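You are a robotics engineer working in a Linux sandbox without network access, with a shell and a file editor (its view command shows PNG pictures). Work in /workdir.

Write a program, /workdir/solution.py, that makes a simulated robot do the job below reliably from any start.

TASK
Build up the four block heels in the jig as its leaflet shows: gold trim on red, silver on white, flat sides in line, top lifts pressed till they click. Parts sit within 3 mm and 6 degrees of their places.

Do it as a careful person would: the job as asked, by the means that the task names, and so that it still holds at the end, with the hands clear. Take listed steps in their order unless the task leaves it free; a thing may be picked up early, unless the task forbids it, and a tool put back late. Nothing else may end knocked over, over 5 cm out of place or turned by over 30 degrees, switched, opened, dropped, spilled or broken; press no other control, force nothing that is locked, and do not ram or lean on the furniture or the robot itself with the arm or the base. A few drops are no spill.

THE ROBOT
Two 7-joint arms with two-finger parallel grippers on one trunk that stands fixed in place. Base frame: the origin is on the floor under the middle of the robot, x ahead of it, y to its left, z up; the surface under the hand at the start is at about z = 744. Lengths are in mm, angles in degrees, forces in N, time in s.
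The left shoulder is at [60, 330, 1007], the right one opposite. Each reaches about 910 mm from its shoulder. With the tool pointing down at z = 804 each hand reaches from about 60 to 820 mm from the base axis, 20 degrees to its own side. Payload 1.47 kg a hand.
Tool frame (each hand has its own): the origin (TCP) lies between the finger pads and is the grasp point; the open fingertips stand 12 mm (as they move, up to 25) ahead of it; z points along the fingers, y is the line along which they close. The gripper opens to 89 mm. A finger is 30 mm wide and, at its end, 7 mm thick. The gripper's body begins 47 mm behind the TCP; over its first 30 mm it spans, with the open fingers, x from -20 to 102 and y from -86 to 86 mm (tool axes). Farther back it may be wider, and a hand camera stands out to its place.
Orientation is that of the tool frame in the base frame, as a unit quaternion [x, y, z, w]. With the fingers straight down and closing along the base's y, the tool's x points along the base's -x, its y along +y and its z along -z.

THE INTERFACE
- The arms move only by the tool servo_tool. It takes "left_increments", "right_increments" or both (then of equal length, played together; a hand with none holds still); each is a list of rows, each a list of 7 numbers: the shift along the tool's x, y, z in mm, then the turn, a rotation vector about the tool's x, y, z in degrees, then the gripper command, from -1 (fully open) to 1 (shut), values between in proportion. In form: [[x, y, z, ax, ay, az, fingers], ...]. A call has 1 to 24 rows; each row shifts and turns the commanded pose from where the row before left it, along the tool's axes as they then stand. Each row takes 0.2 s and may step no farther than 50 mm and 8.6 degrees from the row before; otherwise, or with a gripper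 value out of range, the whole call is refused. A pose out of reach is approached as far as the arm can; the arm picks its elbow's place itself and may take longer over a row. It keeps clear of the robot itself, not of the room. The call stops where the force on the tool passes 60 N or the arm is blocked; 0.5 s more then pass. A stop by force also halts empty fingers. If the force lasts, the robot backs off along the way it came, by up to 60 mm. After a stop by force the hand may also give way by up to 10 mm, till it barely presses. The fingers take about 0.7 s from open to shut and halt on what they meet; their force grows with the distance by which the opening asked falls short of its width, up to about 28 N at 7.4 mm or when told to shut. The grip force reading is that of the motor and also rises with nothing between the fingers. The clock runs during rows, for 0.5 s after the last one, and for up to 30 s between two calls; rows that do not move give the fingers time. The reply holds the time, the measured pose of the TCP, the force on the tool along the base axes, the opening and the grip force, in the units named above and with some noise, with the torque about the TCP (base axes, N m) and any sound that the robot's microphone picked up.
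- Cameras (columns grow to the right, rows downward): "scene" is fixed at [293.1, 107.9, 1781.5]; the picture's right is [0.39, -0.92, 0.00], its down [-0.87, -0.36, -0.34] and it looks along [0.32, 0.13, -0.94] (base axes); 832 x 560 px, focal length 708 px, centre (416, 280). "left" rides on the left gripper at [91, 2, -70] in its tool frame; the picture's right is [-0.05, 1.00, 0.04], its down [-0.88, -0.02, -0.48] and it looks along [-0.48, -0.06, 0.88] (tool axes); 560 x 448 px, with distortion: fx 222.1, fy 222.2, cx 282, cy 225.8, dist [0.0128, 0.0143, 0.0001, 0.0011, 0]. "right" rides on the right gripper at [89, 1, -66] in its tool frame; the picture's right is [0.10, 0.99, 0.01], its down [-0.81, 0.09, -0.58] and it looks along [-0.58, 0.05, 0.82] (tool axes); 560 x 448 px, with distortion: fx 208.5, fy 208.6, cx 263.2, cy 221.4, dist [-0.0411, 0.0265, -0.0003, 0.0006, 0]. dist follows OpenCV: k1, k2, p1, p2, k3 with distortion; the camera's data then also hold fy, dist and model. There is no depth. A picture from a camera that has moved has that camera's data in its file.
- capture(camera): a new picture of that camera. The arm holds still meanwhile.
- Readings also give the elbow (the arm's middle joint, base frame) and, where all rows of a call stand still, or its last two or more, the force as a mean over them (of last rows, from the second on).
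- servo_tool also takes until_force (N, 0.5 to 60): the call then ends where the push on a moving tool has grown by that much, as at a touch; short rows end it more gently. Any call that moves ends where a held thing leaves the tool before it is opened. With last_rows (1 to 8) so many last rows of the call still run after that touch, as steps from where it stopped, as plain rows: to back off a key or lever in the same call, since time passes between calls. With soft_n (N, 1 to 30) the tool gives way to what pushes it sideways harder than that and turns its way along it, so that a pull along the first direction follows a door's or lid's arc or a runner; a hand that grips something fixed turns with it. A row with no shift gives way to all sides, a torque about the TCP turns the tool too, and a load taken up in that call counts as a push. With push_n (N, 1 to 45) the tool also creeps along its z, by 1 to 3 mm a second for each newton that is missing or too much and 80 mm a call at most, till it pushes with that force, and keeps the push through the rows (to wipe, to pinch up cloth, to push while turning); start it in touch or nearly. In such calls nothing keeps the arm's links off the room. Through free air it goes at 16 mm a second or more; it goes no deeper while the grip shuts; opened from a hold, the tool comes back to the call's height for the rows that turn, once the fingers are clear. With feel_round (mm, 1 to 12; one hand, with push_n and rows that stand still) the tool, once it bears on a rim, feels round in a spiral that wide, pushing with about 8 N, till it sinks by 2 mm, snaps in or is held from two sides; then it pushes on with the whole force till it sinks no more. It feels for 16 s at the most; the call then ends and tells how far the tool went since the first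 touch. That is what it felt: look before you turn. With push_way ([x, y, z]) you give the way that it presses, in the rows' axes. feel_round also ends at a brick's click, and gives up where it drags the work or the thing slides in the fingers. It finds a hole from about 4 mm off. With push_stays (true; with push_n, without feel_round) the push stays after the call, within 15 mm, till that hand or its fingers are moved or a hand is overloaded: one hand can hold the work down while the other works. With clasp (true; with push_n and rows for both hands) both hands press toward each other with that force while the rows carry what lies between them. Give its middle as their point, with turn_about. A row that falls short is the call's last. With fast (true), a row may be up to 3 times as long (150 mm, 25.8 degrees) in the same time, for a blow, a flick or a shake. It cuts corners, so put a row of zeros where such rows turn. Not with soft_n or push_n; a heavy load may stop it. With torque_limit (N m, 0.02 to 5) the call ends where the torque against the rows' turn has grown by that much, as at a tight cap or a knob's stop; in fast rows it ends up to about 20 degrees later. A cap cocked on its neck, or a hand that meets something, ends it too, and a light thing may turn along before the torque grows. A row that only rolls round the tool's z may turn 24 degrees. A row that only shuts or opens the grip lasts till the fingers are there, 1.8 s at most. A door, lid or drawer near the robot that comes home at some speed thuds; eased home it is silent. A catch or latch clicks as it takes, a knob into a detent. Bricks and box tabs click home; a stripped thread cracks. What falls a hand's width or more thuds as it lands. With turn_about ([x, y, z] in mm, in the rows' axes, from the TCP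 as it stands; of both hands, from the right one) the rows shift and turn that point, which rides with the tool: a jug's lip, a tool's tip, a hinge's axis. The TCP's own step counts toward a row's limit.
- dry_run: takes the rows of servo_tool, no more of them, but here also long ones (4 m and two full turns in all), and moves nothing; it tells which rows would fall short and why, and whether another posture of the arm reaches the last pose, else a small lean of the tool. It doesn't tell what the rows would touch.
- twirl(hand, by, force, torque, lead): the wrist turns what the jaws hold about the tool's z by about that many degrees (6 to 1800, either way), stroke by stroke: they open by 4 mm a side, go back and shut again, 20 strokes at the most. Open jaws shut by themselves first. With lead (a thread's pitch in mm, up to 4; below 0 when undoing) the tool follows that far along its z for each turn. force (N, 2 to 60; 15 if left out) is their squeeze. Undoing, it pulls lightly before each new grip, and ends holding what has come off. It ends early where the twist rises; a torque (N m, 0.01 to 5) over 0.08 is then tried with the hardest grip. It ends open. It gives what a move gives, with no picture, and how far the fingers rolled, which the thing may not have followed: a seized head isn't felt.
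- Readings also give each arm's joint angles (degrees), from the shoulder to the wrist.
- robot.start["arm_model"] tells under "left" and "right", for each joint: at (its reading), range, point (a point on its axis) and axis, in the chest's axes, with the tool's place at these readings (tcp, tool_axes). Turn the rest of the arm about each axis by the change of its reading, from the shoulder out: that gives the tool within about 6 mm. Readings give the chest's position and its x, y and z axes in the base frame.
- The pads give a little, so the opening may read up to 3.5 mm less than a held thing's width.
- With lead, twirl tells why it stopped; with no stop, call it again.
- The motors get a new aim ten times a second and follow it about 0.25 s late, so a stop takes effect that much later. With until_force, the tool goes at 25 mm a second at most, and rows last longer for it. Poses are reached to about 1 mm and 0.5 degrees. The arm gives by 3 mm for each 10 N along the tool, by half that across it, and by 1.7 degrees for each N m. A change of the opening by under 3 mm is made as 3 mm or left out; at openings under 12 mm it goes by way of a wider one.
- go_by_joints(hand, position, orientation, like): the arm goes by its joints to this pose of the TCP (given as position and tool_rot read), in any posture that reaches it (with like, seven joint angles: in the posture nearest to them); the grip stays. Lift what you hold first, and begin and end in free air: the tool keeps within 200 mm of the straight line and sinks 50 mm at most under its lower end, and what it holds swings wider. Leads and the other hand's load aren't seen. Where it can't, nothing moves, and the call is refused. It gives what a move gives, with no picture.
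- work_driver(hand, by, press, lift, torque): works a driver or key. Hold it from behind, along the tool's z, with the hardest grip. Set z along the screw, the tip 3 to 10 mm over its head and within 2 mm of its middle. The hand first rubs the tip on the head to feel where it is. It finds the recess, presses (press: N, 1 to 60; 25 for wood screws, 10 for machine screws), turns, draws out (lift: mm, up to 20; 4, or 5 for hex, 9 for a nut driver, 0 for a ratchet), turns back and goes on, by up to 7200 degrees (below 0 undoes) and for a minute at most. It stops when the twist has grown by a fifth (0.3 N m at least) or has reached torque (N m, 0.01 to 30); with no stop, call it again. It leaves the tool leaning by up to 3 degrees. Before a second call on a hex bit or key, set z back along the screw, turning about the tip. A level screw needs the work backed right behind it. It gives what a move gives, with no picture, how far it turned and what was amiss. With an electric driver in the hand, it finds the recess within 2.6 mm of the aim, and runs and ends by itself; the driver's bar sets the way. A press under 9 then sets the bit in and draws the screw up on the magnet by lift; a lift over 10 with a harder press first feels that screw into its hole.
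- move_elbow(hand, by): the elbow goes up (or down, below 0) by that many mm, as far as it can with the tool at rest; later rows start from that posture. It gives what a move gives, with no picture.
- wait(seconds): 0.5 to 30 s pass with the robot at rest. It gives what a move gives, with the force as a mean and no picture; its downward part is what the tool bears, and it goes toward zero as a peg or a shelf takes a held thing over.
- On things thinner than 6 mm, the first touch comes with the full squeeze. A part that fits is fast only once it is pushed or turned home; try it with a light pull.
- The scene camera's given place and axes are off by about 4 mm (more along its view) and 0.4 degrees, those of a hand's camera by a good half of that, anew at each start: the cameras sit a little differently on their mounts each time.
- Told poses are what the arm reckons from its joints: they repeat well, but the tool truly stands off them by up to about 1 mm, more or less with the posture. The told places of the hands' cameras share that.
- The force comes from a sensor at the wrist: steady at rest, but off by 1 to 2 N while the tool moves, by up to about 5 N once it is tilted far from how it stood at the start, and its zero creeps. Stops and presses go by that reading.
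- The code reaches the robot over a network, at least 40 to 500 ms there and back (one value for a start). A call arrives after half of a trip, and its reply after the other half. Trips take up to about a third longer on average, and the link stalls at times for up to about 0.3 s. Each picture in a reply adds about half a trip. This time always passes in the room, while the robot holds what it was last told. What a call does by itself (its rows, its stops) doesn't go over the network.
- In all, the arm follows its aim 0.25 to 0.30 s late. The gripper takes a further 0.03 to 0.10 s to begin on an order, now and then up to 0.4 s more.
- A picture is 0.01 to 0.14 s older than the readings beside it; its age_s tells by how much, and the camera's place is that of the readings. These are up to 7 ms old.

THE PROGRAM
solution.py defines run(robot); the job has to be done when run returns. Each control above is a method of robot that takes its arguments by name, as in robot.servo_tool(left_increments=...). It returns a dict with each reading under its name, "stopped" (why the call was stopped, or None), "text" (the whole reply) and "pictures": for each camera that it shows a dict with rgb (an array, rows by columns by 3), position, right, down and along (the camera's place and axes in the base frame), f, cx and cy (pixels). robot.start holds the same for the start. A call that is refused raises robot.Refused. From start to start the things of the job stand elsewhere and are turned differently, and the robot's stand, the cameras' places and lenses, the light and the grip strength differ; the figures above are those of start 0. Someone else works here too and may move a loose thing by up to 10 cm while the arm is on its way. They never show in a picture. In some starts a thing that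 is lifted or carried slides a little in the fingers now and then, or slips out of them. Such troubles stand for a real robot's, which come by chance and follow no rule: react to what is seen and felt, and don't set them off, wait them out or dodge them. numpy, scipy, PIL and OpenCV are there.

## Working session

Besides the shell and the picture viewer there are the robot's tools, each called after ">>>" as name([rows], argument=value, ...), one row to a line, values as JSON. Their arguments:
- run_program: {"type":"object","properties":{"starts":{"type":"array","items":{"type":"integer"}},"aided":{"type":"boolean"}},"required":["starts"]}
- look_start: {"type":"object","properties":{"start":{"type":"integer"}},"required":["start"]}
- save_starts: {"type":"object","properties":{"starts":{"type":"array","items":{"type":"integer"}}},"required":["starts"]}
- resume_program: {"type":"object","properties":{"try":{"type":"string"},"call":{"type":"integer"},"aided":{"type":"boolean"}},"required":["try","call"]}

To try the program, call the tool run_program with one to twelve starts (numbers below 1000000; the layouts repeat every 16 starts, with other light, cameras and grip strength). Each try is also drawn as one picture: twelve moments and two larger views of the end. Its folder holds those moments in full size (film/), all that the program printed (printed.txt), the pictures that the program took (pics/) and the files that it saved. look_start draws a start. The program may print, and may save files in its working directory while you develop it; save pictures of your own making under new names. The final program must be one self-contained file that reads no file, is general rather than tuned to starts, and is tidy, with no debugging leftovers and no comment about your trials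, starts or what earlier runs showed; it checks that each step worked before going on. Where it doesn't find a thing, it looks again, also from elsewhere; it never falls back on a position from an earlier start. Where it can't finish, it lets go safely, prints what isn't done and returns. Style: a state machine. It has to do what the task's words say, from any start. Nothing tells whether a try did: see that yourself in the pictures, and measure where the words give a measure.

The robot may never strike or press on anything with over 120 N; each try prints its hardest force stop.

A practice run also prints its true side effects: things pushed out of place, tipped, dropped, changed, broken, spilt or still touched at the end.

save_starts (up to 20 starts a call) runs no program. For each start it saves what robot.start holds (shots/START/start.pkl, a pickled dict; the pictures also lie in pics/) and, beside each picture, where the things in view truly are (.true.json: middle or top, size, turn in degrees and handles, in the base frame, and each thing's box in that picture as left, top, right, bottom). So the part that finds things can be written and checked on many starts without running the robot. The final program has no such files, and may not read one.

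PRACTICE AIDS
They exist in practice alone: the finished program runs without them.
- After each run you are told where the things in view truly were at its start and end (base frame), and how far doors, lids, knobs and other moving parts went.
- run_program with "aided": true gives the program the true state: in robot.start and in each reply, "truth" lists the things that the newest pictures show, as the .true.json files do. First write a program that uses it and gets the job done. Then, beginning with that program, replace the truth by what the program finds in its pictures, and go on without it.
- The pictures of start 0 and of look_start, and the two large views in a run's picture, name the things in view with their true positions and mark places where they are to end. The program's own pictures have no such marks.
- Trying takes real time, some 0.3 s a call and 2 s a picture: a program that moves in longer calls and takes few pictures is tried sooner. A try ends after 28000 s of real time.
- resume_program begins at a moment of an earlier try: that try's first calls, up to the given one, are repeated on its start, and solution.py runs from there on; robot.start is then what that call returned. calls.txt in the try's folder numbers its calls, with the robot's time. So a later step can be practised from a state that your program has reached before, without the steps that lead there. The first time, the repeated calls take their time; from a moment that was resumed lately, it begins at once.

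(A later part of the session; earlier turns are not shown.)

```bash
cd /workdir && wc -l src/*.py && cat src/70_job.py
```

```text
   100 src/00_head.py
   163 src/10_view.py
    50 src/15_hand.py
   108 src/20_shape.py
    98 src/25_parts.py
   118 src/30_fit.py
   118 src/35_plan.py
   368 src/37_bench.py
   219 src/40_arm.py
   258 src/50_grasp.py
    94 src/60_move.py
   462 src/70_job.py
  2156 total


# ------------------------------------------------------------------ the job

@dataclasses.dataclass
class Fit:
    """How a kind of part goes in.

    Its seat lies so high over the jig's plate.  At mouth over the seat it meets its
    counterpart, and at release over the seat it is let go.  It is lowered aside of its
    seat, toward the nests' open side, and in the end pressed with so many newtons, at a spot
    so far from its middle.  It is straightened if it is out of line by more than twist.
    """

    seat: float
    mouth: float
    release: float = 0.0
    aside: float = 0.0
    press: float = 0.0
    spot: float = 0.0
    twist: float = 180.0


FITS = {"heel": Fit(0, 8, aside=1.5, twist=3),
        "keeper": Fit(0, PIN_HEIGHT, release=13, press=8, spot=-6),
        "tube": Fit(TUBE_TOP - TUBE_LENGTH, TUBE_LENGTH + HEEL_HEIGHT - TUBE_TOP, release=12),
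        "trim": Fit(HEEL_HEIGHT, TUBE_TOP - HEEL_HEIGHT, spot=14.5, twist=2.5),
        "lift": Fit(HEEL_HEIGHT + TRIM_HEIGHT, LIFT_PIN - 1, press=50, twist=2.5)}
SURVEY_SHIFTS = (0, 0), (70, 90), (-30, -90), (45, -40)
MOST_TROUBLES = 10


class Step:
    """One part's place in the leaflet's order."""

    def __init__(self, kind, nest):
        self.kind, self.nest, self.fit = kind, nest, FITS[kind]
        self.part, self.pressed, self.done = None, False, False
        self.troubles = self.moves = self.straightenings = self.clicks_before = 0
        self.survey_shifts, self.failed = itertools.cycle(SURVEY_SHIFTS), []

    def __str__(self):
        return self.kind if self.kind == "keeper" else f"{self.kind} {self.nest + 1}"


class Job:
    """The state machine: each state is a method that returns the next state."""

    def __init__(self, robot):
        self.robot, self.bench = robot, Bench()
        self.hands = Hands(robot, self.bench)
        self.steps = [Step(kind, nest) for kind in FITS for nest in range(COUNTS[kind])]
        self.step, self.arm, self.views = self.steps[0], self.hands.arms[0], []
        self.plan = self.origin = self.lost_at = self.crooked = None
        self.tries = 0

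    def run(self):
        state = self.survey
        while state:
            try:
                state = state()
            except (Trouble, self.robot.Refused) as trouble:
                print(f"{self.step}: {trouble}")
                self.step.troubles += 1
                state = self.recover if self.step.troubles < MOST_TROUBLES + 2 else self.finish
        undone = [str(step) for step in self.steps if not step.done]
        print("Not done: " + ", ".join(undone) if undone else "All four heels are built up.")

    # What the states share.

    @property
    def part(self):
        return self.step.part

    def seat(self):
        bench = self.bench
        if self.step.kind == "keeper":
            return bench.jig.pose @ shift(PIN_X * bench.scale)
        return bench.nest(self.step.nest) @ shift(z=self.step.fit.seat * bench.scale)

    def planner(self):
        return Planner(self.bench, self.hands.arms, self.part, self.seat(), self.step.failed)

    def loose_parts(self):
        """The known parts that would do for this step, the one at hand first."""
        label = self.bench.labels[self.step.nest]
        colour = {"heel": label, "trim": TRIM_FOR[label]}.get(self.step.kind)
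        built_in = [step.part for step in self.steps if step.done]
        parts = [part for part in self.bench.all_of(self.step.kind)
                 if part.colour == colour and part not in built_in]
        return sorted(parts, key=lambda part: (part is not self.part, -part.place[1]))

    def see_held(self, view, carried):
        """Bring the part's pose in the fingers up to date; on its way it may have slid down."""
        arm, part = self.arm, self.part
        pose = view.tool @ arm.hold
        if carried and part.kind != "tube":
            slid = [shift(z=-depth) @ pose for depth in np.arange(0, 14, 0.5)]
            scores = [edge_scores(view, part.shape, lower, offsets_within(0.5, 0.5)).max()
                      + 0.1 * (lower is slid[0]) for lower in slid]
            pose = slid[np.argmax(scores)]
        leeway = 1.5, 1, 0.3 if carried else 0.03, 0.5, 3, 0.01 if part.kind == "tube" else 4
        axes = turn(Z * bearing(np.cross(view.tool[:3, 1], Z)))
        pose, share = refit([view], part.shape, pose, leeway, axes=axes)
        note("held", part, pose, share, view)
        if share > 0.45:
            part.pose, arm.hold = pose, inverse(view.tool) @ pose
        return share > 0.45 or part.kind == "tube"

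    def see_keeper(self):
        """Bring the keeper's pose up to date, with both of its ends in the picture."""
        arm, part = self.arm, self.part
        spin = wrap(2 * (bearing(part.pose[:3, 1]) + 90 - arm.azimuth(part.place))) / 2
        if not self.bench.see_again(part, [self.hands.look(arm, part.place, 160, spin)]):
            raise Trouble("the part is not where it was")

    def touch(self, ways, relief, depth):
        """Lower shut fingers at the easiest of some poses till they touch; returns that pose."""
        self.arm, tool = min(ways, key=lambda way: strain(*way, [0], relief, 0)
                             + 2 * (way[0] is not self.arm))
        self.hands.go(self.arm, shift(z=45) @ tool)
        self.arm.open_to(0)
        self.arm.sink_to(tool[2, 3] - depth, 3)
        return tool

    def inspect(self, point):
        """Look at a spot from three sides for the part that is missing."""
        bench, kind, arm = self.bench, self.step.kind, self.hands.nearest(point)
        point = np.append(point[:2], bench.level)
        distance = {"tube": 110, "keeper": 190}.get(kind, 150)
        views = [self.hands.look(arm, point, distance, spin) for spin in (-100, 0, 100)]
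        note("lost", views, point)
        bench.find(kind, views, [*bench.odd_spots(views, point, 80), point])
        if not bench.lacks(kind):
            self.step.part = bench.all_of(kind)[-1]

    # The states.

    def survey(self):
        """Look over the bench and find the jig."""
        self.views = self.hands.survey(next(self.step.survey_shifts))
        self.bench.find_jig(self.views)
        self.bench.calibrate(self.views, [arm.mount_error for arm in self.hands.arms])
        self.bench.carve(self.views)
        return self.measure_jig

    def measure_jig(self):
        """Look at the jig closely with both hands."""
        bench = self.bench
        for arm in reversed(self.hands.arms):
            point = min((place_of(bench.nest(k)) for k in (0.5, 2.5)),
                        key=lambda point: norm(point - arm.shoulder))
            self.views += [self.hands.look(arm, point, 125, spin, lean)
                           for spin, lean in ((-100, 0), (0, 30), (0, 0), (100, 0))]
        bench.calibrate(self.views, [arm.mount_error for arm in self.hands.arms])
        return self.touch_jig

    def touch_jig(self):
        """Feel in an empty nest how high the jig's plate lies."""
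        bench = self.bench
        ways = [(arm, bench.nest(k) @ pinch((-4, 0, 0), yaw, 0, 0))
                for arm in self.hands.arms for k in range(4) for yaw in range(0, 360, 90)]
        tool = self.touch(ways, bench.relief(without=bench.jig), 9)
        height = place_of(self.arm.pose - tool)[2]
        self.arm.nudge(Z * 45)
        if abs(height) > 7:
            raise Trouble("the jig is not where it was seen")
        note("plate", height)
        bench.jig.pose = shift(z=height) @ bench.jig.pose
        bench.calibrate(self.views, [arm.mount_error for arm in self.hands.arms], 0.01)
        return self.find_parts

    def find_parts(self):
        """Find the nests' labels, the racks and the parts in the pictures taken so far."""
        bench = self.bench
        bench.read_labels(self.views)
        bench.carve(self.views)
        for kind in COUNTS:
            bench.find(kind, self.views)
        bench.usual_oddities = bench.oddities(self.views)
        self.views, self.lost_at = [], bench.jig.place
        return self.choose

    def choose(self):
        """Take up the leaflet's next step, and plan its part's next move."""
        waiting = [step for step in self.steps if not step.done]
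        if not waiting or max(waiting[0].troubles, waiting[0].moves / 2) >= MOST_TROUBLES:
            return self.finish
        self.step, self.plan = waiting[0], None
        self.step.moves += 1
        if not self.loose_parts():
            return self.sweep
        for part in self.loose_parts():
            self.step.part = part
            self.plan = self.planner().best()
            if self.plan:
                self.arm = self.plan.arm
                return self.approach
        if self.step.kind == "keeper":
            return self.shove
        raise Trouble("no hand can get at the part")

    def shove(self):
        """Swing the keeper off the jig's edge, so that a finger fits between them."""
        way = self.planner().shove()
        if not way:
            raise Trouble("no hand can get at the part")
        self.arm, (start, *stops) = way
        self.see_keeper()
        self.hands.go(self.arm, shift(z=60) @ start)
        self.arm.open_to(0)
        if not self.arm.close_in(start, (20, 0)):
            raise Trouble("the fingers met something")
        for stop in stops:
            self.arm.slide(stop, 3, until_force=8)
        self.arm.nudge(3 * unit(place_of(start - stops[0])))
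        self.arm.nudge(Z * 60, stride=10)
        return self.search

    def approach(self):
        """Bring the open fingers round the part, looking at it on the way."""
        arm, part, grasp = self.arm, self.part, self.plan.grasp
        self.step.failed.append(part.pose @ grasp.tool)
        if part.kind == "keeper":
            self.see_keeper()
        self.hands.go(arm, shift(z=60) @ part.pose @ grasp.tool)
        arm.open_to(grasp.opening)
        for reach, heights in ((6, [28]), (3, [14, 5, 0])):
            if not self.bench.see_again(part, [arm.picture()], reach):
                raise Trouble("the part is not where it was")
            tool = part.pose @ grasp.tool
            if not arm.close_in(tool, heights) and place_of(arm.pose - tool)[2] > 2.5:
                raise Trouble("the fingers met something")
        if grasp.on_floor:
            arm.sink_to(tool[2, 3] - 6, 1)
            arm.nudge(Z * (0.6 + tip_reach(grasp.width) - tip_reach(grasp.opening)))
        return self.grip

    def grip(self):
        """Shut the fingers, see how the part sits in them, and lift it."""
        arm, part, grasp = self.arm, self.part, self.plan.grasp
        arm.open_to(0)
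        least = LEAST_HOLD if grasp.good_for < SEATING else max(grasp.width - 4.5, LEAST_HOLD)
        if not least < arm.gap < grasp.opening - 2:
            arm.open_to(grasp.opening)
            raise Trouble("the fingers did not get the part")
        self.origin, self.tries = part.pose, 0
        arm.hold = inverse(arm.pose) @ part.pose
        arm.hold[1, 3] = inverse(grasp.tool)[1, 3]
        self.see_held(arm.picture(), carried=False)
        if arm.nudge(Z * 60, stride=8)["stopped"] or not arm.holding:
            raise Trouble("the part did not come along")
        self.step.failed.pop()
        return self.carry_over if self.plan.final else self.put_down

    def put_down(self):
        """Set the part down on the mat."""
        arm, part, plan = self.arm, self.part, self.plan
        tool = plan.goal @ plan.grasp.tool
        self.hands.go(arm, shift(z=45) @ tool, part)
        arm.sink_to(tool[2, 3] - 6, 3)
        arm.open_to(plan.grasp.opening)
        part.pose, arm.hold = plan.goal, None
        arm.nudge(-20 * tool[:3, 2], stride=5)
        arm.nudge(Z * 45, stride=12)
        steady = plan.grasp.good_for > CARRYING and tilt_of(self.origin) < 60
        if steady and self.bench.see_again(part, [arm.picture()]):
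            return self.choose
        return self.search

    def carry_over(self):
        """Bring the part over its seat, and see both of them in one picture."""
        arm, part, plan, bench = self.arm, self.part, self.plan, self.bench
        self.tries += 1
        over = self.step.fit.mouth + (50 if part.kind in ("heel", "keeper") else 30)
        self.hands.go(arm, shift(z=over) @ plan.goal @ inverse(arm.hold), part)
        if part.kind in ("heel", "keeper", "tube"):
            arm.nudge(-Z * 12)
        view = arm.picture()
        if not arm.holding or not self.see_held(view, carried=True):
            raise Trouble("the part has slipped")
        if part.kind in ("heel", "keeper"):
            bench.see_again(bench.jig, [view], 3, [0])
        seat, nest = self.seat(), bench.nest(self.step.nest)
        if part.kind == "tube":
            seat[:2, 3] = dark_spot(view, carry(nest, Z * HEEL_HEIGHT * bench.scale),
                                    HEEL_BORE * bench.scale)[0][:2]
        elif part.kind in ("trim", "lift"):
            mouth = bench.tube_mouth(view, carry(nest, Z * TUBE_TOP * bench.scale))
            seat[:2, 3] = seat[:2, 3] if mouth is None else mouth[:2]
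        note("spot", place_of(seat - self.seat())[:2])
        plan.goal = seat @ turn(Z * 30 * round((yaw_of(plan.goal) - yaw_of(seat)) / 30))
        return self.insert

    def insert(self):
        """Lower the part into its seat, feeling round for the way in where it meets a rim."""
        arm, goal, fit, scale = self.arm, self.plan.goal, self.step.fit, self.bench.scale
        tool = goal @ inverse(arm.hold)
        lowest = tool[2, 3] + (fit.release * scale or -3)
        entered = tool[2, 3] + scale * (0.6 * fit.release + 0.4 * fit.mouth)
        self.step.clicks_before = self.hands.clicks
        entry = shift(*-fit.aside * goal[:3, 0]) @ tool
        if arm.close_in(entry, fit.mouth * scale + np.array([9, 6, 3])):
            arm.slide(moved_to(entry, (*entry[:2, 3], lowest)), 1.5, until_force=4)
        note("left", arm.pose[2, 3] - tool[2, 3])
        if arm.pose[2, 3] > entered and arm.holding:
            if self.step.kind == "lift" and self.tries != 2:
                arm.tap_round(entered)
            else:
                arm.feel_round(1 + 2 * self.tries, 6)
            arm.sink_to(lowest)
            note("felt", place_of(arm.pose - tool))
        if arm.pose[2, 3] > entered or norm(place_of(arm.pose - tool)[:2]) > 7 or not arm.holding:
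            raise Trouble("it did not go in")
        if fit.aside:
            arm.slide(moved_to(tool, (*tool[:2, 3], arm.pose[2, 3] + 0.3)), 0.7, until_force=3)
        return self.release

    def release(self):
        """Let the seated part go without a jerk, and rise."""
        arm, part = self.arm, self.part
        arm.ease()
        arm.open_to(self.plan.grasp.width + 8)
        part.pose, arm.hold = self.plan.goal, None
        arm.nudge(Z * (50 if part.kind in ("heel", "keeper") else 35), stride=10)
        return self.check

    def check(self):
        """See that the part sits in its place; in doubt, from three sides."""
        step, part, bench = self.step, self.part, self.bench
        views, expected = [self.arm.picture()], part.pose
        if not bench.see_again(part, views, 2) or norm(place_of(part.pose - expected)) > 2:
            part.pose = expected
            views += [self.hands.look(self.arm, part.place, 90, spin) for spin in (-70, 70)]
            if not bench.see_again(part, views, 3, range(0, 360, 8)) and not step.pressed:
                raise Trouble("it is not in its place")
        return self.check_line

    def check_line(self):
        """See that the flat sides are in line; a lift may have turned the plate under it."""
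        step, part, seat = self.step, self.part, self.seat()
        limits = {part: step.fit.twist + 1.5 * step.pressed}
        if part.kind == "lift" and not step.pressed:
            trim = next(other.part for other in self.steps
                        if (other.kind, other.nest) == ("trim", step.nest))
            spin = np.clip(wrap(yaw_of(seat) + 180 - self.arm.azimuth(part.place)), -165, 165)
            view = self.hands.look(self.arm, part.place, 75, spin)
            if self.bench.see_flat_sides(part, trim, view):
                limits = {trim: FITS["trim"].twist + 0.5, **limits}
        for thing, limit in limits.items():
            error = inverse(seat) @ thing.pose
            note("error", thing.kind, place_of(error), yaw_of(error))
            turned = abs(yaw_of(error)) > limit + step.straightenings / 5
            shifted = thing.kind == "heel" and norm(place_of(error)[:2]) > 1.8
            if (turned or shifted) and step.straightenings < 8:
                self.crooked = thing
                return self.straighten
        if (step.fit.press or step.troubles) and not step.pressed:
            return self.press
        step.done, self.bench.doubts = True, []
        return self.choose

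    def straighten(self):
        """Take hold of a seated part again and turn it in line; a lift is then pressed anew."""
        step, part, plan = self.step, self.crooked, self.plan
        note("! straighten", part.kind, round(yaw_of(inverse(self.seat()) @ part.pose), 1))
        self.arm = arm = plan.arm
        step.straightenings, step.pressed = step.straightenings + 1, False
        tool = part.pose @ plan.grasp.tool
        self.hands.go(arm, shift(z=40) @ tool)
        arm.open_to(plan.grasp.width + 10)
        if not arm.close_in(tool, (18, 6, 0.5)):
            raise Trouble("the fingers met something")
        arm.open_to(0)
        goal = self.seat() if part.kind == "heel" else moved_to(self.seat(), part.place)
        arm.slide(goal @ inverse(part.pose) @ arm.aim, 1, until_force=5)
        plan.goal, part.pose = goal @ inverse(part.pose) @ self.part.pose, goal
        return self.release

    def press(self):
        """Feel that the part is down; press the keeper home, and a lift till it clicks."""
        step, part, bench = self.step, self.part, self.bench
        top = part.pose @ shift(step.fit.spot, 0, HEIGHTS[part.kind] * bench.scale)
        if part.kind == "keeper":
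            top = self.seat() @ inverse(part.pose) @ top
        yaws = (90, -90) if step.fit.spot else range(0, 360, 30)
        ways = [(arm, top @ pinch((0, 0, 0), yaw, 0, 0)) for arm in self.hands.arms for yaw in yaws]
        tool = self.touch(ways, bench.relief(without=part), 5)
        arm = self.arm
        if step.fit.press and abs(place_of(arm.pose - tool)[2]) < 4.5:
            arm.press(step.fit.press * (0.6 if self.hands.clicks > step.clicks_before else 1))
        left = place_of(arm.pose - tool)[2]
        note("left", left)
        arm.nudge(Z * 45)
        arm.open_to(50)
        clicked = self.hands.clicks > step.clicks_before
        step.pressed = clicked and left > -4.5 if part.kind == "lift" else abs(left) < 2.5
        if not step.pressed:
            raise Trouble("it does not go home")
        return self.check

    def recover(self):
        """Back off after a trouble, and decide how to go on."""
        arm, part, plan = self.arm, self.part, self.plan
        if not self.bench.labels:
            return self.survey if self.step.troubles < len(SURVEY_SHIFTS) else self.finish
        arm.ease()
        carried = arm.hold is not None
        if carried:
            part.pose = arm.pose @ arm.hold
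        if arm.pose[2, 3] < self.bench.level + 130:
            arm.nudge(Z * 45, stride=5)
        if arm.holding and plan.final and self.tries < 3:
            return self.carry_over
        if arm.holding:
            part.pose, plan.final = self.origin, False
            plan.goal = self.planner().resting_place(arm, plan.grasp)
            return self.put_down
        arm.hold = None
        if carried and plan.final and norm(place_of(part.pose - plan.goal)[:2]) < 8:
            part.pose = plan.goal
            arm.open_to(50)
            return self.check
        return self.search if self.step.troubles < MOST_TROUBLES else self.finish

    def search(self):
        """Look for the step's part round where it was last; what cannot be had may be no part."""
        if self.part:
            self.bench.things.remove(self.part)
            self.lost_at, self.step.part = self.part.place, None
            self.bench.doubts.append(self.lost_at)
            self.inspect(self.lost_at)
        return self.choose if self.part else self.sweep

    def sweep(self):
        """Look for a missing part over the whole bench, and closely where something is odd."""
        bench, kind = self.bench, self.step.kind
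        views = self.hands.survey(next(self.step.survey_shifts))
        bench.find("tube rack", views)
        bench.find(kind, views)
        for spot in bench.odd_spots(views, self.lost_at, 400):
            if bench.lacks(kind):
                with contextlib.suppress(Trouble):
                    self.inspect(spot)
        if not self.loose_parts():
            bench.doubts.clear()
            raise Trouble("the part is not in sight")
        return self.choose

    def finish(self):
        """Let go of whatever is still held, and bring the hands clear."""
        if self.arm.holding:
            self.arm.sink_to(self.bench.level, 5)
            self.arm.open_to(self.plan.grasp.opening)
            self.arm.nudge(Z * 60, stride=12)
        for arm in self.hands.arms:
            with contextlib.suppress(Trouble):
                self.hands.park(arm)


def run(robot):
    Job(robot).run()
```

```bash
cd /workdir && cat src/00_head.py src/25_parts.py src/30_fit.py src/40_arm.py
```

```text
"""Build up four block heels in their jig, as its leaflet shows.

The order is: heels into the nests, keeper bar onto its pins, tubes into the
heels, trim plates over the tubes, top lifts pressed in till they click.
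Lengths are in mm, angles in degrees, forces in N.  A pose is a 4 x 4 matrix.
"""
import contextlib
import copy
import dataclasses
import functools
import itertools
import math
import re

import cv2
import numpy as np
from scipy import ndimage
from scipy.spatial import ConvexHull
from scipy.spatial.transform import Rotation

X, Y, Z = np.eye(3)


class Trouble(Exception):
    """A step did not work out."""


# ------------------------------------------------------------------ poses

def unit(v):
    v = np.asarray(v, float)
    return v / np.maximum(np.linalg.norm(v, axis=-1, keepdims=True), 1e-9)


def norm(v):
    return float(np.linalg.norm(v))


def shift(x=0.0, y=0.0, z=0.0):
    pose = np.eye(4)
    pose[:3, 3] = x, y, z
    return pose


def turn(vector):
    """The pose that turns by a rotation vector."""
    pose = np.eye(4)
    pose[:3, :3] = cv2.Rodrigues(np.radians(np.asarray(vector, float)))[0]
    return pose


def turn_of(pose):
    return Rotation.from_matrix(pose[:3, :3]).as_rotvec(degrees=True)


def inverse(pose):
    result = np.eye(4)
    result[:3, :3] = pose[:3, :3].T
    result[:3, 3] = -pose[:3, 3] @ pose[:3, :3]
    return result


def carry(pose, points):
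    return np.asarray(points) @ pose[:3, :3].T + pose[:3, 3]


def place_of(pose):
    return pose[:3, 3]


def moved_to(pose, point):
    result = pose.copy()
    result[:3, 3] = point
    return result


def upright(point, yaw):
    return shift(*point) @ turn(Z * yaw)


def bearing(v):
    return math.degrees(math.atan2(v[1], v[0]))


def yaw_of(pose):
    return bearing(pose[:3, 0])


def angle_between(a, b):
    return math.degrees(math.acos(np.clip(unit(a) @ unit(b), -1, 1)))


def tilt_of(pose):
    return angle_between(pose[:3, 2], Z)


def wrap(angle):
    return (angle + 180) % 360 - 180




# ---------------------------------------- the kit's measures, before scaling

JIG_THICKNESS = 11.9
NEST_PITCH = 69.87
PIN_X, PIN_Y, PIN_HEIGHT = -33.13, 147.5, 19.0
LABEL_X = (-58.9, -45.2)
KEEPER_LENGTH, KEEPER_WIDTH, KEEPER_HEIGHT, KEEPER_FEET = 318.7, 17.3, 12.6, 3.4
HEEL_FOOT, HEEL_TOP, HEEL_HEIGHT, HEEL_BORE = 22.6, 16.75, 44.0, 4.45
HEEL_SIDE_TILT = 97.9
TUBE_RADIUS, TUBE_BORE, TUBE_LENGTH = 3.75, 1.8, 34.7
TRIM_RADIUS, TRIM_HEIGHT = 16.55, 7.9
LIFT_HEIGHT, LIFT_PIN, LIFT_TILT = 7.9, 11.4, 36.5
TUBE_RACK, LIFT_RACK = (31.4, 126.7, 19.1), (26.0, 223.5, 17.5)
TUBE_PITCH, TUBE_OVER_BENCH, TUBE_TOP = 31.1, 39.3, 51.0


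def jig_shape():
    shape = Shape(spacing=4)
    shape.add_body(rectangle(-59.6, 47.5, -169.2, 169.2, -JIG_THICKNESS),
                   rectangle(-58.9, 46.8, -168.5, 168.5, 0), ["high"])
    for y in np.arange(-1.5, 2) * NEST_PITCH:
        shape.add_mark(rectangle(*LABEL_X, y - 21.35, y + 21.35, 0), closed=False)
        inner, outer = (d_outline(12, r, 0, r, r - 0.3, 7.8, 9) + Y * y for r in (25.2, 30.35))
        shape.add_mark(np.vstack([outer, inner[::-1]]))
    for y in (-PIN_Y, PIN_Y):
        shape.add_body(circle(3.65, 0, PIN_X, y), circle(3.65, PIN_HEIGHT - 1.5, PIN_X, y),
                       ["low", "side"])
        shape.add_mark(circle(2.3, PIN_HEIGHT, PIN_X, y, 10))
    return shape


def keeper_shape():
    shape = Shape(spacing=3)
    x, end, foot = KEEPER_WIDTH / 2, KEEPER_LENGTH / 2, 135.9
    for y0, y1, z, edges in ((-end, end, KEEPER_FEET, "high"), (-foot, foot, KEEPER_FEET, "low"),
                             (-end, -foot, 0, "low"), (foot, end, 0, "low")):
        shape.add_body(rectangle(-x, x, y0, y1, z), rectangle(-x, x, y0, y1, KEEPER_HEIGHT),
                       [edges])
    for y in (-PIN_Y, PIN_Y):
        shape.add_mark(circle(3.9, KEEPER_HEIGHT, 0, y))
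    return shape


def heel_shape():
    foot = d_outline(22.75, 21.45, 0, HEEL_FOOT, 22.45, 0)
    top = d_outline(16.6, 15.9, 0, HEEL_TOP, HEEL_TOP, HEEL_HEIGHT)
    return Shape().add_body(foot, top).add_mark(circle(HEEL_BORE, HEEL_HEIGHT))


def tube_shape():
    shape = Shape().add_body(circle(TUBE_RADIUS, 0), circle(TUBE_RADIUS, TUBE_LENGTH))
    return shape.add_mark(circle(TUBE_BORE, TUBE_LENGTH, corners=12))


def trim_shape():
    low, high = (d_outline(TRIM_RADIUS, 15.8, 0, TRIM_RADIUS, TRIM_RADIUS, z)
                 for z in (0, TRIM_HEIGHT))
    return Shape().add_body(low, high).add_mark(circle(4.95, TRIM_HEIGHT))


def lift_shape():
    low, high = (d_outline(16.5, 15.5, 0, 16.2, 16.2, z) for z in (0, LIFT_HEIGHT))
    pin = (circle(1.5, z, corners=12) for z in (-LIFT_PIN, 0))
    return Shape().add_body(low, high).add_body(*pin, [])


def rack_shape(width, length, height):
    low, high = (rectangle(-width / 2, width / 2, -length / 2, length / 2, z) for z in (0, height))
    return Shape(spacing=4).add_body(low, high, ["high"])


SHAPES = {"jig": jig_shape(), "tube rack": rack_shape(*TUBE_RACK),
          "lift rack": rack_shape(*LIFT_RACK), "heel": heel_shape(), "keeper": keeper_shape(),
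          "tube": tube_shape(), "trim": trim_shape(), "lift": lift_shape()}
HEIGHTS = {"heel": HEEL_HEIGHT, "keeper": KEEPER_HEIGHT, "tube": TUBE_LENGTH,
           "trim": TRIM_HEIGHT, "lift": LIFT_HEIGHT}


class Thing:
    """A part or a fixture, where it was last seen."""

    def __init__(self, kind, scale, pose, colour=None):
        self.kind, self.pose, self.colour = kind, pose, colour
        self.shape = SHAPES[kind].scaled(scale)

    @property
    def place(self):
        return place_of(self.pose)

    @property
    def corners(self):
        return carry(self.pose, self.shape.corners)

    @property
    def body(self):
        return self.shape, self.pose


# ---------------------------------------------- fitting shapes to pictures

def edge_pixels(view, shape, pose, screens=()):
    """A shape's visible edge points: their indices, pixels and normals in the picture."""
    eye = view.eye
    seen = shape.edges_seen(carry(inverse(pose), eye), view.focal[0])
    points = carry(pose, shape.edges[seen, 0])
    pixels = view.project(points)
    run = view.project(points + shape.edges[seen, 1] @ pose[:3, :3].T) - pixels
    keep = view.shows(pixels)
    keep &= np.linalg.norm(run, axis=1) > 0.3 * view.focal[0] / norm(place_of(pose) - eye)
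    for other, other_pose in screens:
        back = inverse(other_pose)
        keep &= ~other.hides(carry(back, points), carry(back, eye), margin=0.8)
    return seen[keep], pixels[keep], unit(run[keep, ::-1] * [1, -1])


def find_edges(view, pixels, normals, reach):
    """How far along its normal each point's edge lies, and how clear that edge is."""
    offsets = np.arange(-reach - 1.5, reach + 1.6, 0.5)
    line = pixels[:, None] + offsets[:, None] * normals[:, None]
    along = (normals[:, ::-1] * [1, -1])[:, None]
    profile = sum(sample(view.rgb, line + k * along) for k in (-1, 0, 1)) / 3
    slope = np.linalg.norm(profile[:, 2:] - profile[:, :-2], axis=2)
    before, here, after = slope[:, :-2], slope[:, 1:-1], slope[:, 2:]
    offsets = offsets[2:-2]
    merit = np.sqrt(here) * np.exp(-0.5 * (offsets / reach) ** 2)
    merit *= (here >= before) & (here > after)
    rows, best = np.arange(len(pixels)), merit.argmax(1)
    before, here, after = before[rows, best], here[rows, best], after[rows, best]
    fine = 0.25 * (after - before) / np.maximum(2 * here - before - after, 1e-6)
    clearness = np.clip((here - 3) / 9, 0, 1) * (merit[rows, best] > 0)
    return offsets[best] + np.clip(fine, -0.5, 0.5), clearness


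def adjust(sightings, values, leeway, reaches=(5, 3, 2, 2), screens=()):
    """Adjust values till the shapes' edges lie on the pictures' edges.

    sightings(values) lists (view, shape, pose); leeway tells how far each value may be
    off.  Returns the values, and for each sighting the share of its edges that matched.
    """
    first, leeway = np.array(values, float), np.asarray(leeway, float)
    values, shares = first.copy(), []
    for reach in reaches:
        matches = []
        for view, shape, pose in sightings(values):
            seen, pixels, normals = edge_pixels(view, shape, pose, screens)
            matches.append((seen, pixels, normals, *find_edges(view, pixels, normals, reach)))

        def travel(trial):
            return np.concatenate([
                ((view.project(carry(pose, shape.edges[seen, 0])) - pixels) * normals).sum(1)
                for (view, shape, pose), (seen, pixels, normals, _, _)
                in zip(sightings(trial), matches)])

        slopes = np.column_stack([travel(values + step) / 1e-5 for step in np.diag(leeway) * 1e-5])
        wanted = np.concatenate([match[3] for match in matches])
        clearness = np.concatenate([match[4] for match in matches])
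        step = np.zeros(len(values))
        for width in np.geomspace(reach, 0.25 * reach, 5):
            weights = clearness / (1 + ((wanted - slopes @ step) / width) ** 2) ** 2
            step = np.linalg.solve((slopes.T * weights) @ slopes + np.eye(len(values)),
                                   slopes.T @ (weights * wanted) - (values - first) / leeway)
        values += step * leeway
        matched = (np.abs(wanted - slopes @ step) < 1.0) * np.minimum(2 * clearness, 1)
        ends = np.cumsum([len(match[0]) for match in matches])[:-1]
        shares = [part.mean() if len(part) > 7 else np.nan for part in np.split(matched, ends)]
    sightings(values)
    return values, np.array(shares)


def edge_scores(view, shape, pose, offsets, screens=()):
    """How much edge the picture has along a shape's edges, for each offset of the shape."""
    _, pixels, normals = edge_pixels(view, shape, pose, screens)
    moves = view.project(place_of(pose) + offsets) - view.project(place_of(pose))
    places = np.clip(np.float32(pixels) + np.float32(moves[:, None]), 0, np.float32(view.size - 1))
    angles = np.round(np.arctan2(normals[:, 1], normals[:, 0]) * 2 * DIRECTIONS / math.pi)
    quarters, ways = np.divmod(angles, DIRECTIONS)
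    places[..., 1] += ways * view.size[1]
    strengths = np.float32(sample(view.edge_maps.reshape(-1, view.size[0]), places)) - 128
    return strengths @ np.float32(1 - quarters % 2 * 2) / 127 / (len(pixels) + 5)


def refit(views, shape, pose, leeway, reaches=(4, 3, 2, 2), screens=(), axes=np.eye(4)):
    """A shape's pose fitted to pictures, and the share of its edges that matched.

    leeway holds three shifts and three turns, along and about the given axes.
    """
    frame = moved_to(axes, place_of(pose))

    def posed(values):
        return frame @ shift(*values[:3]) @ turn(values[3:]) @ inverse(frame) @ pose

    values, shares = adjust(lambda trial: [(view, shape, posed(trial)) for view in views],
                            np.zeros(6), leeway, reaches, screens)
    shares = shares[np.isfinite(shares)]
    return posed(values), float(shares.mean()) if len(shares) else 0.0


def search(views, shape, poses, offsets, screens=()):
    """The poses, each at its best offset and with its score, the best first."""
    found = []
    for pose in poses:
        scores = np.mean([edge_scores(view, shape, pose, offsets, screens) for view in views], 0)
        found.append((scores.max(), shift(*offsets[scores.argmax()]) @ pose))
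    return sorted(found, key=lambda item: -item[0])


def dark_spot(view, point, radius):
    """Where a hole lies near a point and level with it, and how dark it is against its rim."""
    spots = point + offsets_within(3.5, 0.15)
    patterns = offsets_within(0.8 * radius, radius / 4), circle(radius + 1.1, 0)
    inside, rim = (np.log(sample(view.light, view.project(spots[:, None] + pattern)) + 25)
                   for pattern in patterns)
    best = (rim.mean(1) - inside.mean(1)).argmax()
    return spots[best], np.percentile(rim[best], 15) - np.percentile(inside[best], 15)


# ------------------------------------------------------------------- arms

TOOL_DOWN = np.diag([1.0, -1.0, -1.0, 1.0])
LEAST_HOLD = 4.0
WIDEST_SWING = 70, 90, 180, 90, 110, 90, 150
WRIST_ROLLS = np.radians(np.arange(-110, 111))
WRIST_SIDES = np.column_stack([np.cos(WRIST_ROLLS), np.sin(WRIST_ROLLS)])
BALL = unit(box_points([((-1, 1),) * 3], 0.7))
FOREARM_BALLS = (0, 75), (110, 58), (220, 62)


class Arm:
    """One arm with its gripper and camera; readings is shared by both arms."""

    def __init__(self, robot, side, readings):
        self.robot, self.side, self.readings = robot, side, readings
        self.model = robot.start["arm_model"][side]
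        self.chest = np.array(robot.start["chest position"])
        points, axes, tool = self.chain(np.zeros(7))
        self.shoulder, self.sense = points[1], np.sign(axes[0][2])
        self.upper_arm, self.forearm = (points[3] - points[1])[::2], (points[5] - points[3])[::2]
        self.wrist_offset, self.hand_length = np.abs(place_of(tool) - points[5])[::2]
        self.mount_error = np.zeros(6)
        self.camera = inverse(self.pose) @ View(robot.start["pictures"][side], np.zeros(6)).pose
        self.aim, self.grip, self.tare = self.pose, -1.0, np.zeros(3)
        self.hold, self.clicks = None, 0

    @property
    def pose(self):
        pose = shift(*self.readings[self.side + "_position"])
        pose[:3, :3] = Rotation.from_quat(self.readings[self.side + "_tool_rot"]).as_matrix()
        return pose

    @property
    def gap(self):
        return self.readings[self.side + "_finger_gap"]

    @property
    def holding(self):
        return self.hold is not None and self.gap > LEAST_HOLD

    @property
    def force(self):
        return self.readings[self.side + "_force"] - self.tare

    @property
    def joints(self):
        return np.array(self.readings[self.side + "_joint angles"])

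    def chain(self, joints):
        """The joints' points and axes, and the tool's pose, at these joint angles."""
        motion, points, axes = shift(*self.chest), [], []
        for angle, at, point, axis in zip(joints, *map(self.model.get, ("at", "point", "axis"))):
            points.append(carry(motion, point))
            axes.append(motion[:3, :3] @ axis)
            pivot = shift(*point)
            motion = motion @ pivot @ turn(unit(axis) * (angle - at)) @ inverse(pivot)
        tool = shift(*self.model["tcp"])
        tool[:3, :3] = np.transpose(self.model["tool_axes"])
        return np.array(points), np.array(axes), motion @ tool

    def posture(self, pose):
        """Elbow-up joint angles for a pose, and how much farther the arm could stretch.

        The wrist lies beside the tool's axis, on the side where its hinge fits the forearm.
        """
        down = pose[:3, 2]
        neck = place_of(pose) - self.hand_length * down - self.shoulder
        ahead = unit(np.cross(down, (-neck[1], neck[0], 0)))
        left = np.cross(ahead, down)
        outward, hinge = WRIST_SIDES @ (ahead, left), WRIST_SIDES @ (left, -ahead)
        x, y, z = (neck - self.wrist_offset * outward).T
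        span, swing = np.sqrt(x * x + y * y + z * z), np.arctan2(y, x)
        upper, fore = norm(self.upper_arm), norm(self.forearm)
        near, far = (np.arccos(np.clip((a * a + span * span - b * b) / (2 * a * span), -1, 1))
                     for a, b in ((upper, fore), (fore, upper)))
        shoulder = np.arccos(z / span) - near - math.atan2(*self.upper_arm)
        pitch = np.arccos(z / span) + far - math.atan2(*self.forearm)
        along = np.column_stack([np.sin(pitch) * np.cos(swing), np.sin(pitch) * np.sin(swing),
                                 np.cos(pitch)])
        misfit = np.abs((along * hinge).sum(1))
        k = np.argmin(misfit + 0.1 * np.abs(WRIST_ROLLS))
        across = np.array([-math.sin(swing[k]), math.cos(swing[k]), 0])
        joints = np.degrees([swing[k], shoulder[k], 0, pitch[k] - shoulder[k],
                             math.atan2(np.cross(across, hinge[k]) @ along[k], across @ hinge[k]),
                             math.atan2(along[k] @ outward[k], along[k] @ down),
                             math.atan2(-outward[k] @ pose[:3, 1], outward[k] @ pose[:3, 0])])
        joints[::2] *= self.sense
        return joints, upper + fore - span[k] if misfit[k] < 0.07 else -1.0

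    def reaches(self, pose, spare=14):
        joints, stretch = self.posture(pose)
        return (stretch > spare and joints[0] < 74 and joints[3] < 160 and -30 < joints[5] < 150
                and abs(joints[4]) < (100 if joints[5] > 14 else 45) and abs(joints[6]) < 168)

    def bulk(self, pose, gap):
        """Points all over the hand, the wrist and the forearm with the tool at a pose."""
        points, axes, _ = self.chain(self.posture(pose)[0])
        back = axes[4] * np.sign(axes[4] @ (points[3] - points[5]))
        hand = hand_points(round(gap), tuple(place_of(self.camera)))
        return np.vstack([carry(pose, hand)] + [points[5] + length * back + radius * BALL
                                                for length, radius in FOREARM_BALLS])

    def azimuth(self, point):
        return bearing(point[:2] - self.shoulder[:2])

    def call(self, control, **arguments):
        reply = getattr(self.robot, control)(**arguments)
        self.readings.update(reply)
        self.clicks += bool(re.search("heard:.*(snap|click)", reply["text"]))
        return reply

    def rows(self, rows, **options):
        rows = [[*map(float, row), self.grip] for row in rows]
        return self.call("servo_tool", **{self.side + "_increments": rows}, **options)

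    def swing(self, pose, joints, halvings=3):
        """Go to a pose and a posture by the joints; a wide or refused swing is halved."""
        if np.all(np.abs(joints - self.joints) < WIDEST_SWING) or not halvings:
            try:
                return self.swing_once(pose, joints)
            except self.robot.Refused as refusal:
                if not halvings:
                    raise Trouble(f"the {self.side} arm finds no way") from refusal
        middle = (self.joints + joints) / 2
        self.swing(self.chain(middle)[2], middle, halvings - 1)
        return self.swing(pose, joints, halvings - 1)

    def swing_once(self, pose, joints):
        reply = self.call("go_by_joints", hand=self.side, position=place_of(pose).tolist(),
                          orientation=Rotation.from_matrix(pose[:3, :3]).as_quat().tolist(),
                          like=joints.tolist())
        if reply["stopped"] or norm(place_of(self.pose - pose)) > 8:
            self.aim = self.pose
            raise Trouble(f"the {self.side} arm was stopped on its way: {reply['stopped']}")
        self.aim, self.tare = pose, self.tare + self.force

    def slide(self, pose, stride=30.0, pause=0, **options):
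        """Go to a pose along a straight line; returns the last reply."""
        start = self.aim
        way, twist = place_of(pose) - place_of(start), turn_of(inverse(start) @ pose)
        count = max(1, math.ceil(norm(way) / stride), math.ceil(norm(twist) / 7))
        rows = [[*(way / count) @ (start @ turn(twist * k / count))[:3, :3], *twist / count]
                for k in range(count)] + [[0] * 6] * pause
        self.aim = pose
        for first in range(0, len(rows), 24):
            reply = self.rows(rows[first:first + 24], **options)
            if reply["stopped"]:
                gone = (place_of(self.pose) - place_of(start)) @ unit(way)
                self.aim = moved_to(start, place_of(start) + gone * unit(way))
                if norm(twist) > 0.5 or norm(place_of(self.aim) - place_of(self.pose)) > 3:
                    self.aim = self.pose
                break
        return reply

    def nudge(self, way, **options):
        return self.slide(shift(*way) @ self.aim, **options)

    def close_in(self, pose, heights):
        """Come down to a pose by stages, making up for each miss; False if it meets something."""
        for height in heights:
            if self.slide(shift(z=height) @ pose, 4, until_force=5)["stopped"]:
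                return False
            miss, twist = place_of(self.pose - self.aim), turn_of(inverse(self.aim) @ self.pose)
            self.aim = shift(*miss[:2] / 2) @ self.aim @ turn(twist / 2)
        return True

    def sink_to(self, z, stride=1.5):
        """Go straight down to a height, or till the tool touches."""
        self.nudge(Z * (z - self.aim[2, 3]), stride=stride, until_force=4)

    def press(self, force):
        """Press straight down till it clicks or the force is reached.

        A pressing arm strains outward, so each step draws it in by what the wrist feels.
        """
        inward = unit((self.shoulder - place_of(self.pose)) * (1, 1, 0))
        start, clicks = self.aim, self.clicks
        for _ in range(30):
            reply = self.nudge(-2.5 * Z + 0.6 * inward + 0.12 * self.force * (1, 1, 0), pause=1)
            if (reply["stopped"] or self.clicks > clicks or self.force[2] > force
                    or place_of(start - self.pose)[2] > 8):
                break
        self.slide(start, 4)

    def feel_round(self, width, force):
        """Feel round on a rim for the way down."""
        self.rows([[0] * 6] * 2, push_n=force, feel_round=width,
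                  push_way=(-Z @ self.aim[:3, :3]).tolist())
        self.ease()

    def tap_round(self, z):
        """Tap round on a rim, without dragging it, till the tool gets down to a height."""
        over = shift(z=2.5) @ self.aim
        for offset in np.vstack([circle(1.1, 0, corners=6), circle(2.1, 0, corners=11)]):
            self.nudge(Z * (over[2, 3] - self.aim[2, 3]))
            self.slide(shift(*offset) @ over)
            self.sink_to(z - 1.5)
            if self.pose[2, 3] < z or not self.holding:
                break

    def ease(self):
        """Give way till the tool hardly bears on anything."""
        for _ in range(12):
            self.aim = self.pose
            if norm(self.force) < 1.8:
                break
            self.nudge(self.force * (0.15, 0.15, 0.35), stride=4, pause=1)

    def open_to(self, gap):
        self.grip = float(np.clip(1 - 2 * gap / FULL_GAP, -1, 1))
        return self.rows([[0] * 6] * 2)

    def picture(self):
        view = View(self.robot.capture(camera=self.side)["pictures"][self.side], self.mount_error)
        view.mask_hand(view.told @ inverse(self.camera), self.gap)
        return view
```

```bash
cd /workdir && sed -n 270,368p src/37_bench.py; cat src/60_move.py; cat dev/yawtrack.py; ls runs/034_start101 runs/034_start101/pics | head -60; cat runs/034_start101/printed.txt
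```

```text
            spins = range(0, 360, 360 if kind == "tube" else 24 if askew else 90)
            poses = []
            for tilt, spin in itertools.product(tilts, spins):
                rest = shape.grounded(turn(Y * tilt) @ turn(Z * spin))
                ways = np.arange(0, 360, step / math.sin(math.radians(tilt)) if askew else step)
                poses += [upright((*spot[:2], floor), way) @ rest for way in ways]
            yield self.match(kind, views, poses, 15, askew)

    def racked_tubes(self, racks):
        """The tubes as they stand in full racks."""
        feet = [self.scale * np.array([0, hole * TUBE_PITCH, TUBE_OVER_BENCH - TUBE_LENGTH])
                for hole in np.arange(-1.5, 2)]
        return [Thing("tube", self.scale, rack.pose @ shift(*foot))
                for rack in racks for foot in feet]

    def holds_tubes(self, rack, views):
        views, offsets = best_views(views, rack.place, 5), offsets_within(1, 0.5)
        return np.mean([search(views, tube.shape, [tube.pose], offsets, [rack.body])[0][0]
                        for tube in self.racked_tubes([rack])]) > 0.12

    def tube_mouth(self, view, point):
        """Where the top of an upright tube is seen from near by at a point; None if it is not."""
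        spot, contrast = dark_spot(view, point, (TUBE_BORE + 0.3) * self.scale)
        return spot if contrast > 0.3 and norm(view.eye - point) < view.focal[0] else None

    def find(self, kind, views, spots=()):
        """Add the best matches of a kind till all are known; at the spots one may have fallen."""
        if not self.lacks(kind):
            return
        if kind == "keeper":
            matches = [*self.match_oblongs(kind, views, blue, 3),
                       *(self.match_fallen_keeper(views) if spots else ())]
        elif "rack" in kind:
            matches = [match for match in self.match_oblongs(kind, views, lambda view: view.wood, 8)
                       if match and (kind != "tube rack" or self.holds_tubes(match[1], views))]
        elif kind == "tube":
            matches = [(1, tube) for tube in self.racked_tubes(self.all_of("tube rack"))
                       if not self.overlaps_kin(tube) and self.see_again(tube, views)]
        else:
            matches = self.match_rounds(kind, views)
        found = list(filter(None, matches))
        for rank, spot in enumerate(spots if kind in ASKEW_TILTS else (), 1):
            matches = list(filter(None, self.match_fallen(kind, views, spot)))
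            found += [(score - 0.02 * rank, thing) for score, thing in matches]
            if any(score > (SURE_SCORE + 0.06) * clarity(kind) for score, _ in matches):
                break
        found.sort(key=lambda match: norm(match[1].place - self.jig.place) / 3000 - match[0])
        for _, thing in found:
            doubts = sum(norm(thing.place - place) < 10 for place in self.doubts)
            if self.lacks(kind) and not self.overlaps_kin(thing) and doubts < 3:
                self.things.append(thing)
        if kind == "tube rack":
            self.things += self.racked_tubes(self.all_of(kind))
        self.map_clutter()

    def overlaps_kin(self, thing):
        """Whether one of its kind is known at a thing's place."""
        width = np.ptp(thing.shape.corners[:, 0])
        return any(norm((other.place - thing.place)[:2]) < 0.7 * width
                   for other in self.all_of(thing.kind))

    def see_again(self, thing, views, reach=6, yaws=(0, -8, 8)):
        """Bring a thing's pose up to date; tells whether it is still about where it was."""
        if thing.kind == "tube" and tilt_of(thing.pose) < 15:
            top = carry(thing.pose, Z * TUBE_LENGTH * self.scale)
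            mouths = [self.tube_mouth(view, top) for view in best_views(views, top, 3)]
            mouths = [mouth for mouth in mouths if mouth is not None]
            thing.pose = shift(*np.mean(mouths or [top], 0) - top) @ thing.pose
            note("seen", thing, thing.pose, len(mouths), views[-1])
            return bool(mouths)
        screens, offsets = self.screens(thing), offsets_within(reach, 0.75)
        if thing.kind == "keeper" and not views[0].shows(views[0].project(thing.corners), 4).all():
            offsets = np.outer(np.arange(-reach, reach + 0.1, 0.75), np.cross(thing.pose[:3, 1], Z))
        poses = [moved_to(turn(Z * yaw) @ thing.pose, thing.place) for yaw in yaws]
        _, pose = search(views, thing.shape, poses, offsets, screens)[0]
        rocking = 2 if 15 < tilt_of(pose) < 60 else 0.05
        leeway = 1.5, 1.5, 0.05 + rocking / 20, rocking, rocking, 5
        pose, share = refit(views, thing.shape, pose, leeway, (3, 2, 2), screens)
        note("seen", thing, pose, share, views[-1])
        if share < SEEN_SHARE * clarity(thing.kind):
            return False
        thing.pose = pose
        return thing.kind != "keeper" or abs(self.keeper_offset(pose, views)) < 12

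    def see_flat_sides(self, lift, trim, view):
        """Bring up to date how a lift and the plate under it are turned, from their flat side."""
        place = lift.place
        if not self.see_again(lift, [view], 5):
            return False
        edge = Shape(1.5).add_mark(np.array([(-TRIM_RADIUS, y, 0) for y in (-14, 14)]),
                                   closed=False).scaled(self.scale)
        under = -Z * TRIM_HEIGHT * self.scale
        _, pose = search([view], edge, [lift.pose @ upright(under, yaw) for yaw in range(-20, 21)],
                         np.outer(np.arange(-2, 2.1, 0.2), lift.pose[:3, 0]))[0]
        pose, share = refit([view], edge, pose, (1, 1, 0.01, 0.01, 0.01, 5), (2, 2))
        note("seen", trim, pose, share, view)
        trim.pose = moved_to(pose if share > 0.8 else trim.pose, place + under)
        lift.pose = moved_to(lift.pose, place)
        return True


# ------------------------------------------------- moving about and looking

class Hands:
    """Both arms: one works over the bench while the other waits at its side."""

    def __init__(self, robot, bench):
        readings = dict(robot.start)
        self.arms = [Arm(robot, side, readings) for side in ("left", "right")]
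        self.bench = bench

    @property
    def clicks(self):
        return sum(arm.clicks for arm in self.arms)

    def way_is_clear(self, arm, stops, relief, load):
        def room(pose):
            points = np.vstack([arm.bulk(pose, arm.gap), carry(pose, load)])
            return relief.room(points - 12 * Z)

        needed = min(18, room(stops[0]) - 4, room(stops[-1]) - 4)
        postures = [arm.joints] + [arm.posture(stop)[0] for stop in stops[1:]]
        legs = [np.linspace(start, end, 3 + int(np.abs(end - start).max() / 2))[1:-1]
                for start, end in zip(postures, postures[1:])]
        return all(room(arm.chain(joints)[2]) >= max(needed, 0) for joints in np.vstack(legs))

    def raised(self, arm, pose, height, load):
        """The pose with all of the hand over a height, drawn in as far as the reach asks."""
        lowest = np.vstack([arm.bulk(pose, arm.gap), carry(pose, load)])[:, 2].min()
        pose = shift(z=max(0, self.bench.level + height - lowest)) @ pose
        for _ in range(20):
            if arm.posture(pose)[1] < 8:
                pose = shift(*10 * unit((arm.shoulder - place_of(pose))[:2])) @ pose
        return pose

    def travel(self, arm, pose, held=None):
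        """Bring a hand to a pose by the lowest clear way."""
        relief = self.bench.relief(without=held)
        load = carry(arm.hold, held.shape.edges[::2, 0]) if held else np.zeros((1, 3))
        for height in (0, 70, 100, 140, 200, TALLEST + 25):
            stops = [arm.pose] + [self.raised(arm, end, height, load) for end in (arm.pose, pose)]
            stops = [stop for stop, then in zip(stops[1:], stops[2:] + [pose])
                     if min(norm(place_of(stop - other)) for other in (then, stops[0])) > 5]
            if self.way_is_clear(arm, [arm.pose, *stops, pose], relief, load):
                break
        for stop in stops + [pose]:
            arm.swing(stop, arm.posture(stop)[0])

    def park(self, arm):
        side = np.sign(arm.shoulder[1])
        pose = upright(arm.shoulder + (90, 350 * side, 75), 75 * side) @ TOOL_DOWN
        if norm(place_of(arm.pose - pose)) > 30:
            self.travel(arm, pose)

    def go(self, arm, pose, held=None):
        for other in self.arms:
            if other is not arm:
                self.park(other)
        self.travel(arm, pose, held)

    def nearest(self, point):
        """The arm that gets at a point best; the one that is out already has a lead."""
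        return min(self.arms, key=lambda arm: norm(point - arm.shoulder)
                   + 0.15 * norm(point - place_of(arm.pose)))

    def look(self, arm, point, distance, spin=0, lean=0, held=None):
        """A picture of a point, from as near the wished side as the arm can get."""
        relief = self.bench.relief(without=held)
        changes = itertools.product((0, 40, 80, 130, 190), range(-lean, 45 - lean, 5),
                                    (0, 25, -25, 50, -50))
        for farther, leaner, turned in sorted(changes, key=lambda c: np.abs(c) @ (1, 3, 2)):
            pose = (upright(point, arm.azimuth(point)) @ turn(-Y * (lean + leaner))
                    @ turn(Z * (spin + turned)) @ shift(z=distance + farther) @ TOOL_DOWN)
            if arm.reaches(pose) and relief.room(arm.bulk(pose, arm.gap) - 25 * Z) >= 26:
                self.go(arm, pose, held)
                return arm.picture()
        raise Trouble(f"the {arm.side} hand cannot look at {np.round(point)}")

    def survey(self, aside):
        """Pictures of the whole bench, from over everything that stands on it."""
        views, height = [], ROUGH_LEVEL + TALLEST + 40
        for arm in self.arms:
            if self.bench.jig is None and arm.pose[2, 3] < height:
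                arm.nudge(Z * (height - arm.pose[2, 3]))
        for arm, columns in zip(self.arms, ((160, 400, 640), (-320, -80))):
            for k, y in enumerate(columns):
                for x in (450, 740)[::(-1) ** k]:
                    eye = np.array([x, y]) - aside
                    pose = turn(Z * arm.azimuth(eye)) @ turn(-Y * 24) @ TOOL_DOWN
                    point = *(eye - place_of(pose @ arm.camera)[:2]), height
                    self.go(arm, moved_to(pose, point))
                    views.append(arm.picture())
        return views
import sys,glob,pickle,numpy as np
for run in sorted(glob.glob(f'runs/{sys.argv[1]}*')):
    last={}; out=[]
    for f in sorted(glob.glob(run+'/cap*.pkl')):
        tag=f.split('_')[-1][:-4]
        if not tag.startswith(('trim','lift')): continue
        T=pickle.load(open(f,'rb')).get('truth',[])
        for t in T:
            if 'trim' in t['name']:
                h=[x for x in T if 'block heel' in x['name'] and np.hypot(*np.subtract(x['centre'],t['centre'])[:2])<4 and 22<t['centre'][2]-x['centre'][2]<31]
                if h:
                    k=round(h[0]['centre'][1]/35); k=min(list(last)+[k],key=lambda q:abs(q-k)-1.5*(q in last)); d=(t['yaw']-h[0]['yaw']+180)%360-180
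                    if k not in last or abs(d-last[k])>=2: out.append(f'[{k}] {d:.0f}@{tag}'); last[k]=d
    print(run,'; '.join(out))
runs/034_start101:
calls.txt
film
film.png
pics
printed.txt
solution.py

runs/034_start101/pics:
000_left.json
000_left.png
000_right.json
000_right.png
000_scene.json
000_scene.png
009_left.json
009_left.png
011_left.json
011_left.png
013_left.json
013_left.png
016_left.json
016_left.png
018_left.json
018_left.png
020_left.json
020_left.png
025_right.json
025_right.png
028_right.json
028_right.png
030_right.json
030_right.png
033_right.json
033_right.png
036_right.json
036_right.png
038_right.json
038_right.png
041_right.json
041_right.png
043_right.json
043_right.png
050_left.json
050_left.png
052_left.json
052_left.png
055_left.json
055_left.png
057_left.json
057_left.png
067_left.json
067_left.png
069_left.json
069_left.png
075_left.json
075_left.png
081_left.json
081_left.png
091_left.json
tube 2: the left arm was stopped on its way: stopped (left hand): the held thing left the tool; the commanded pose is now the measured one
tube 2: it is not in its place
tube 2: the fingers did not get the part
All four heels are built up.
```

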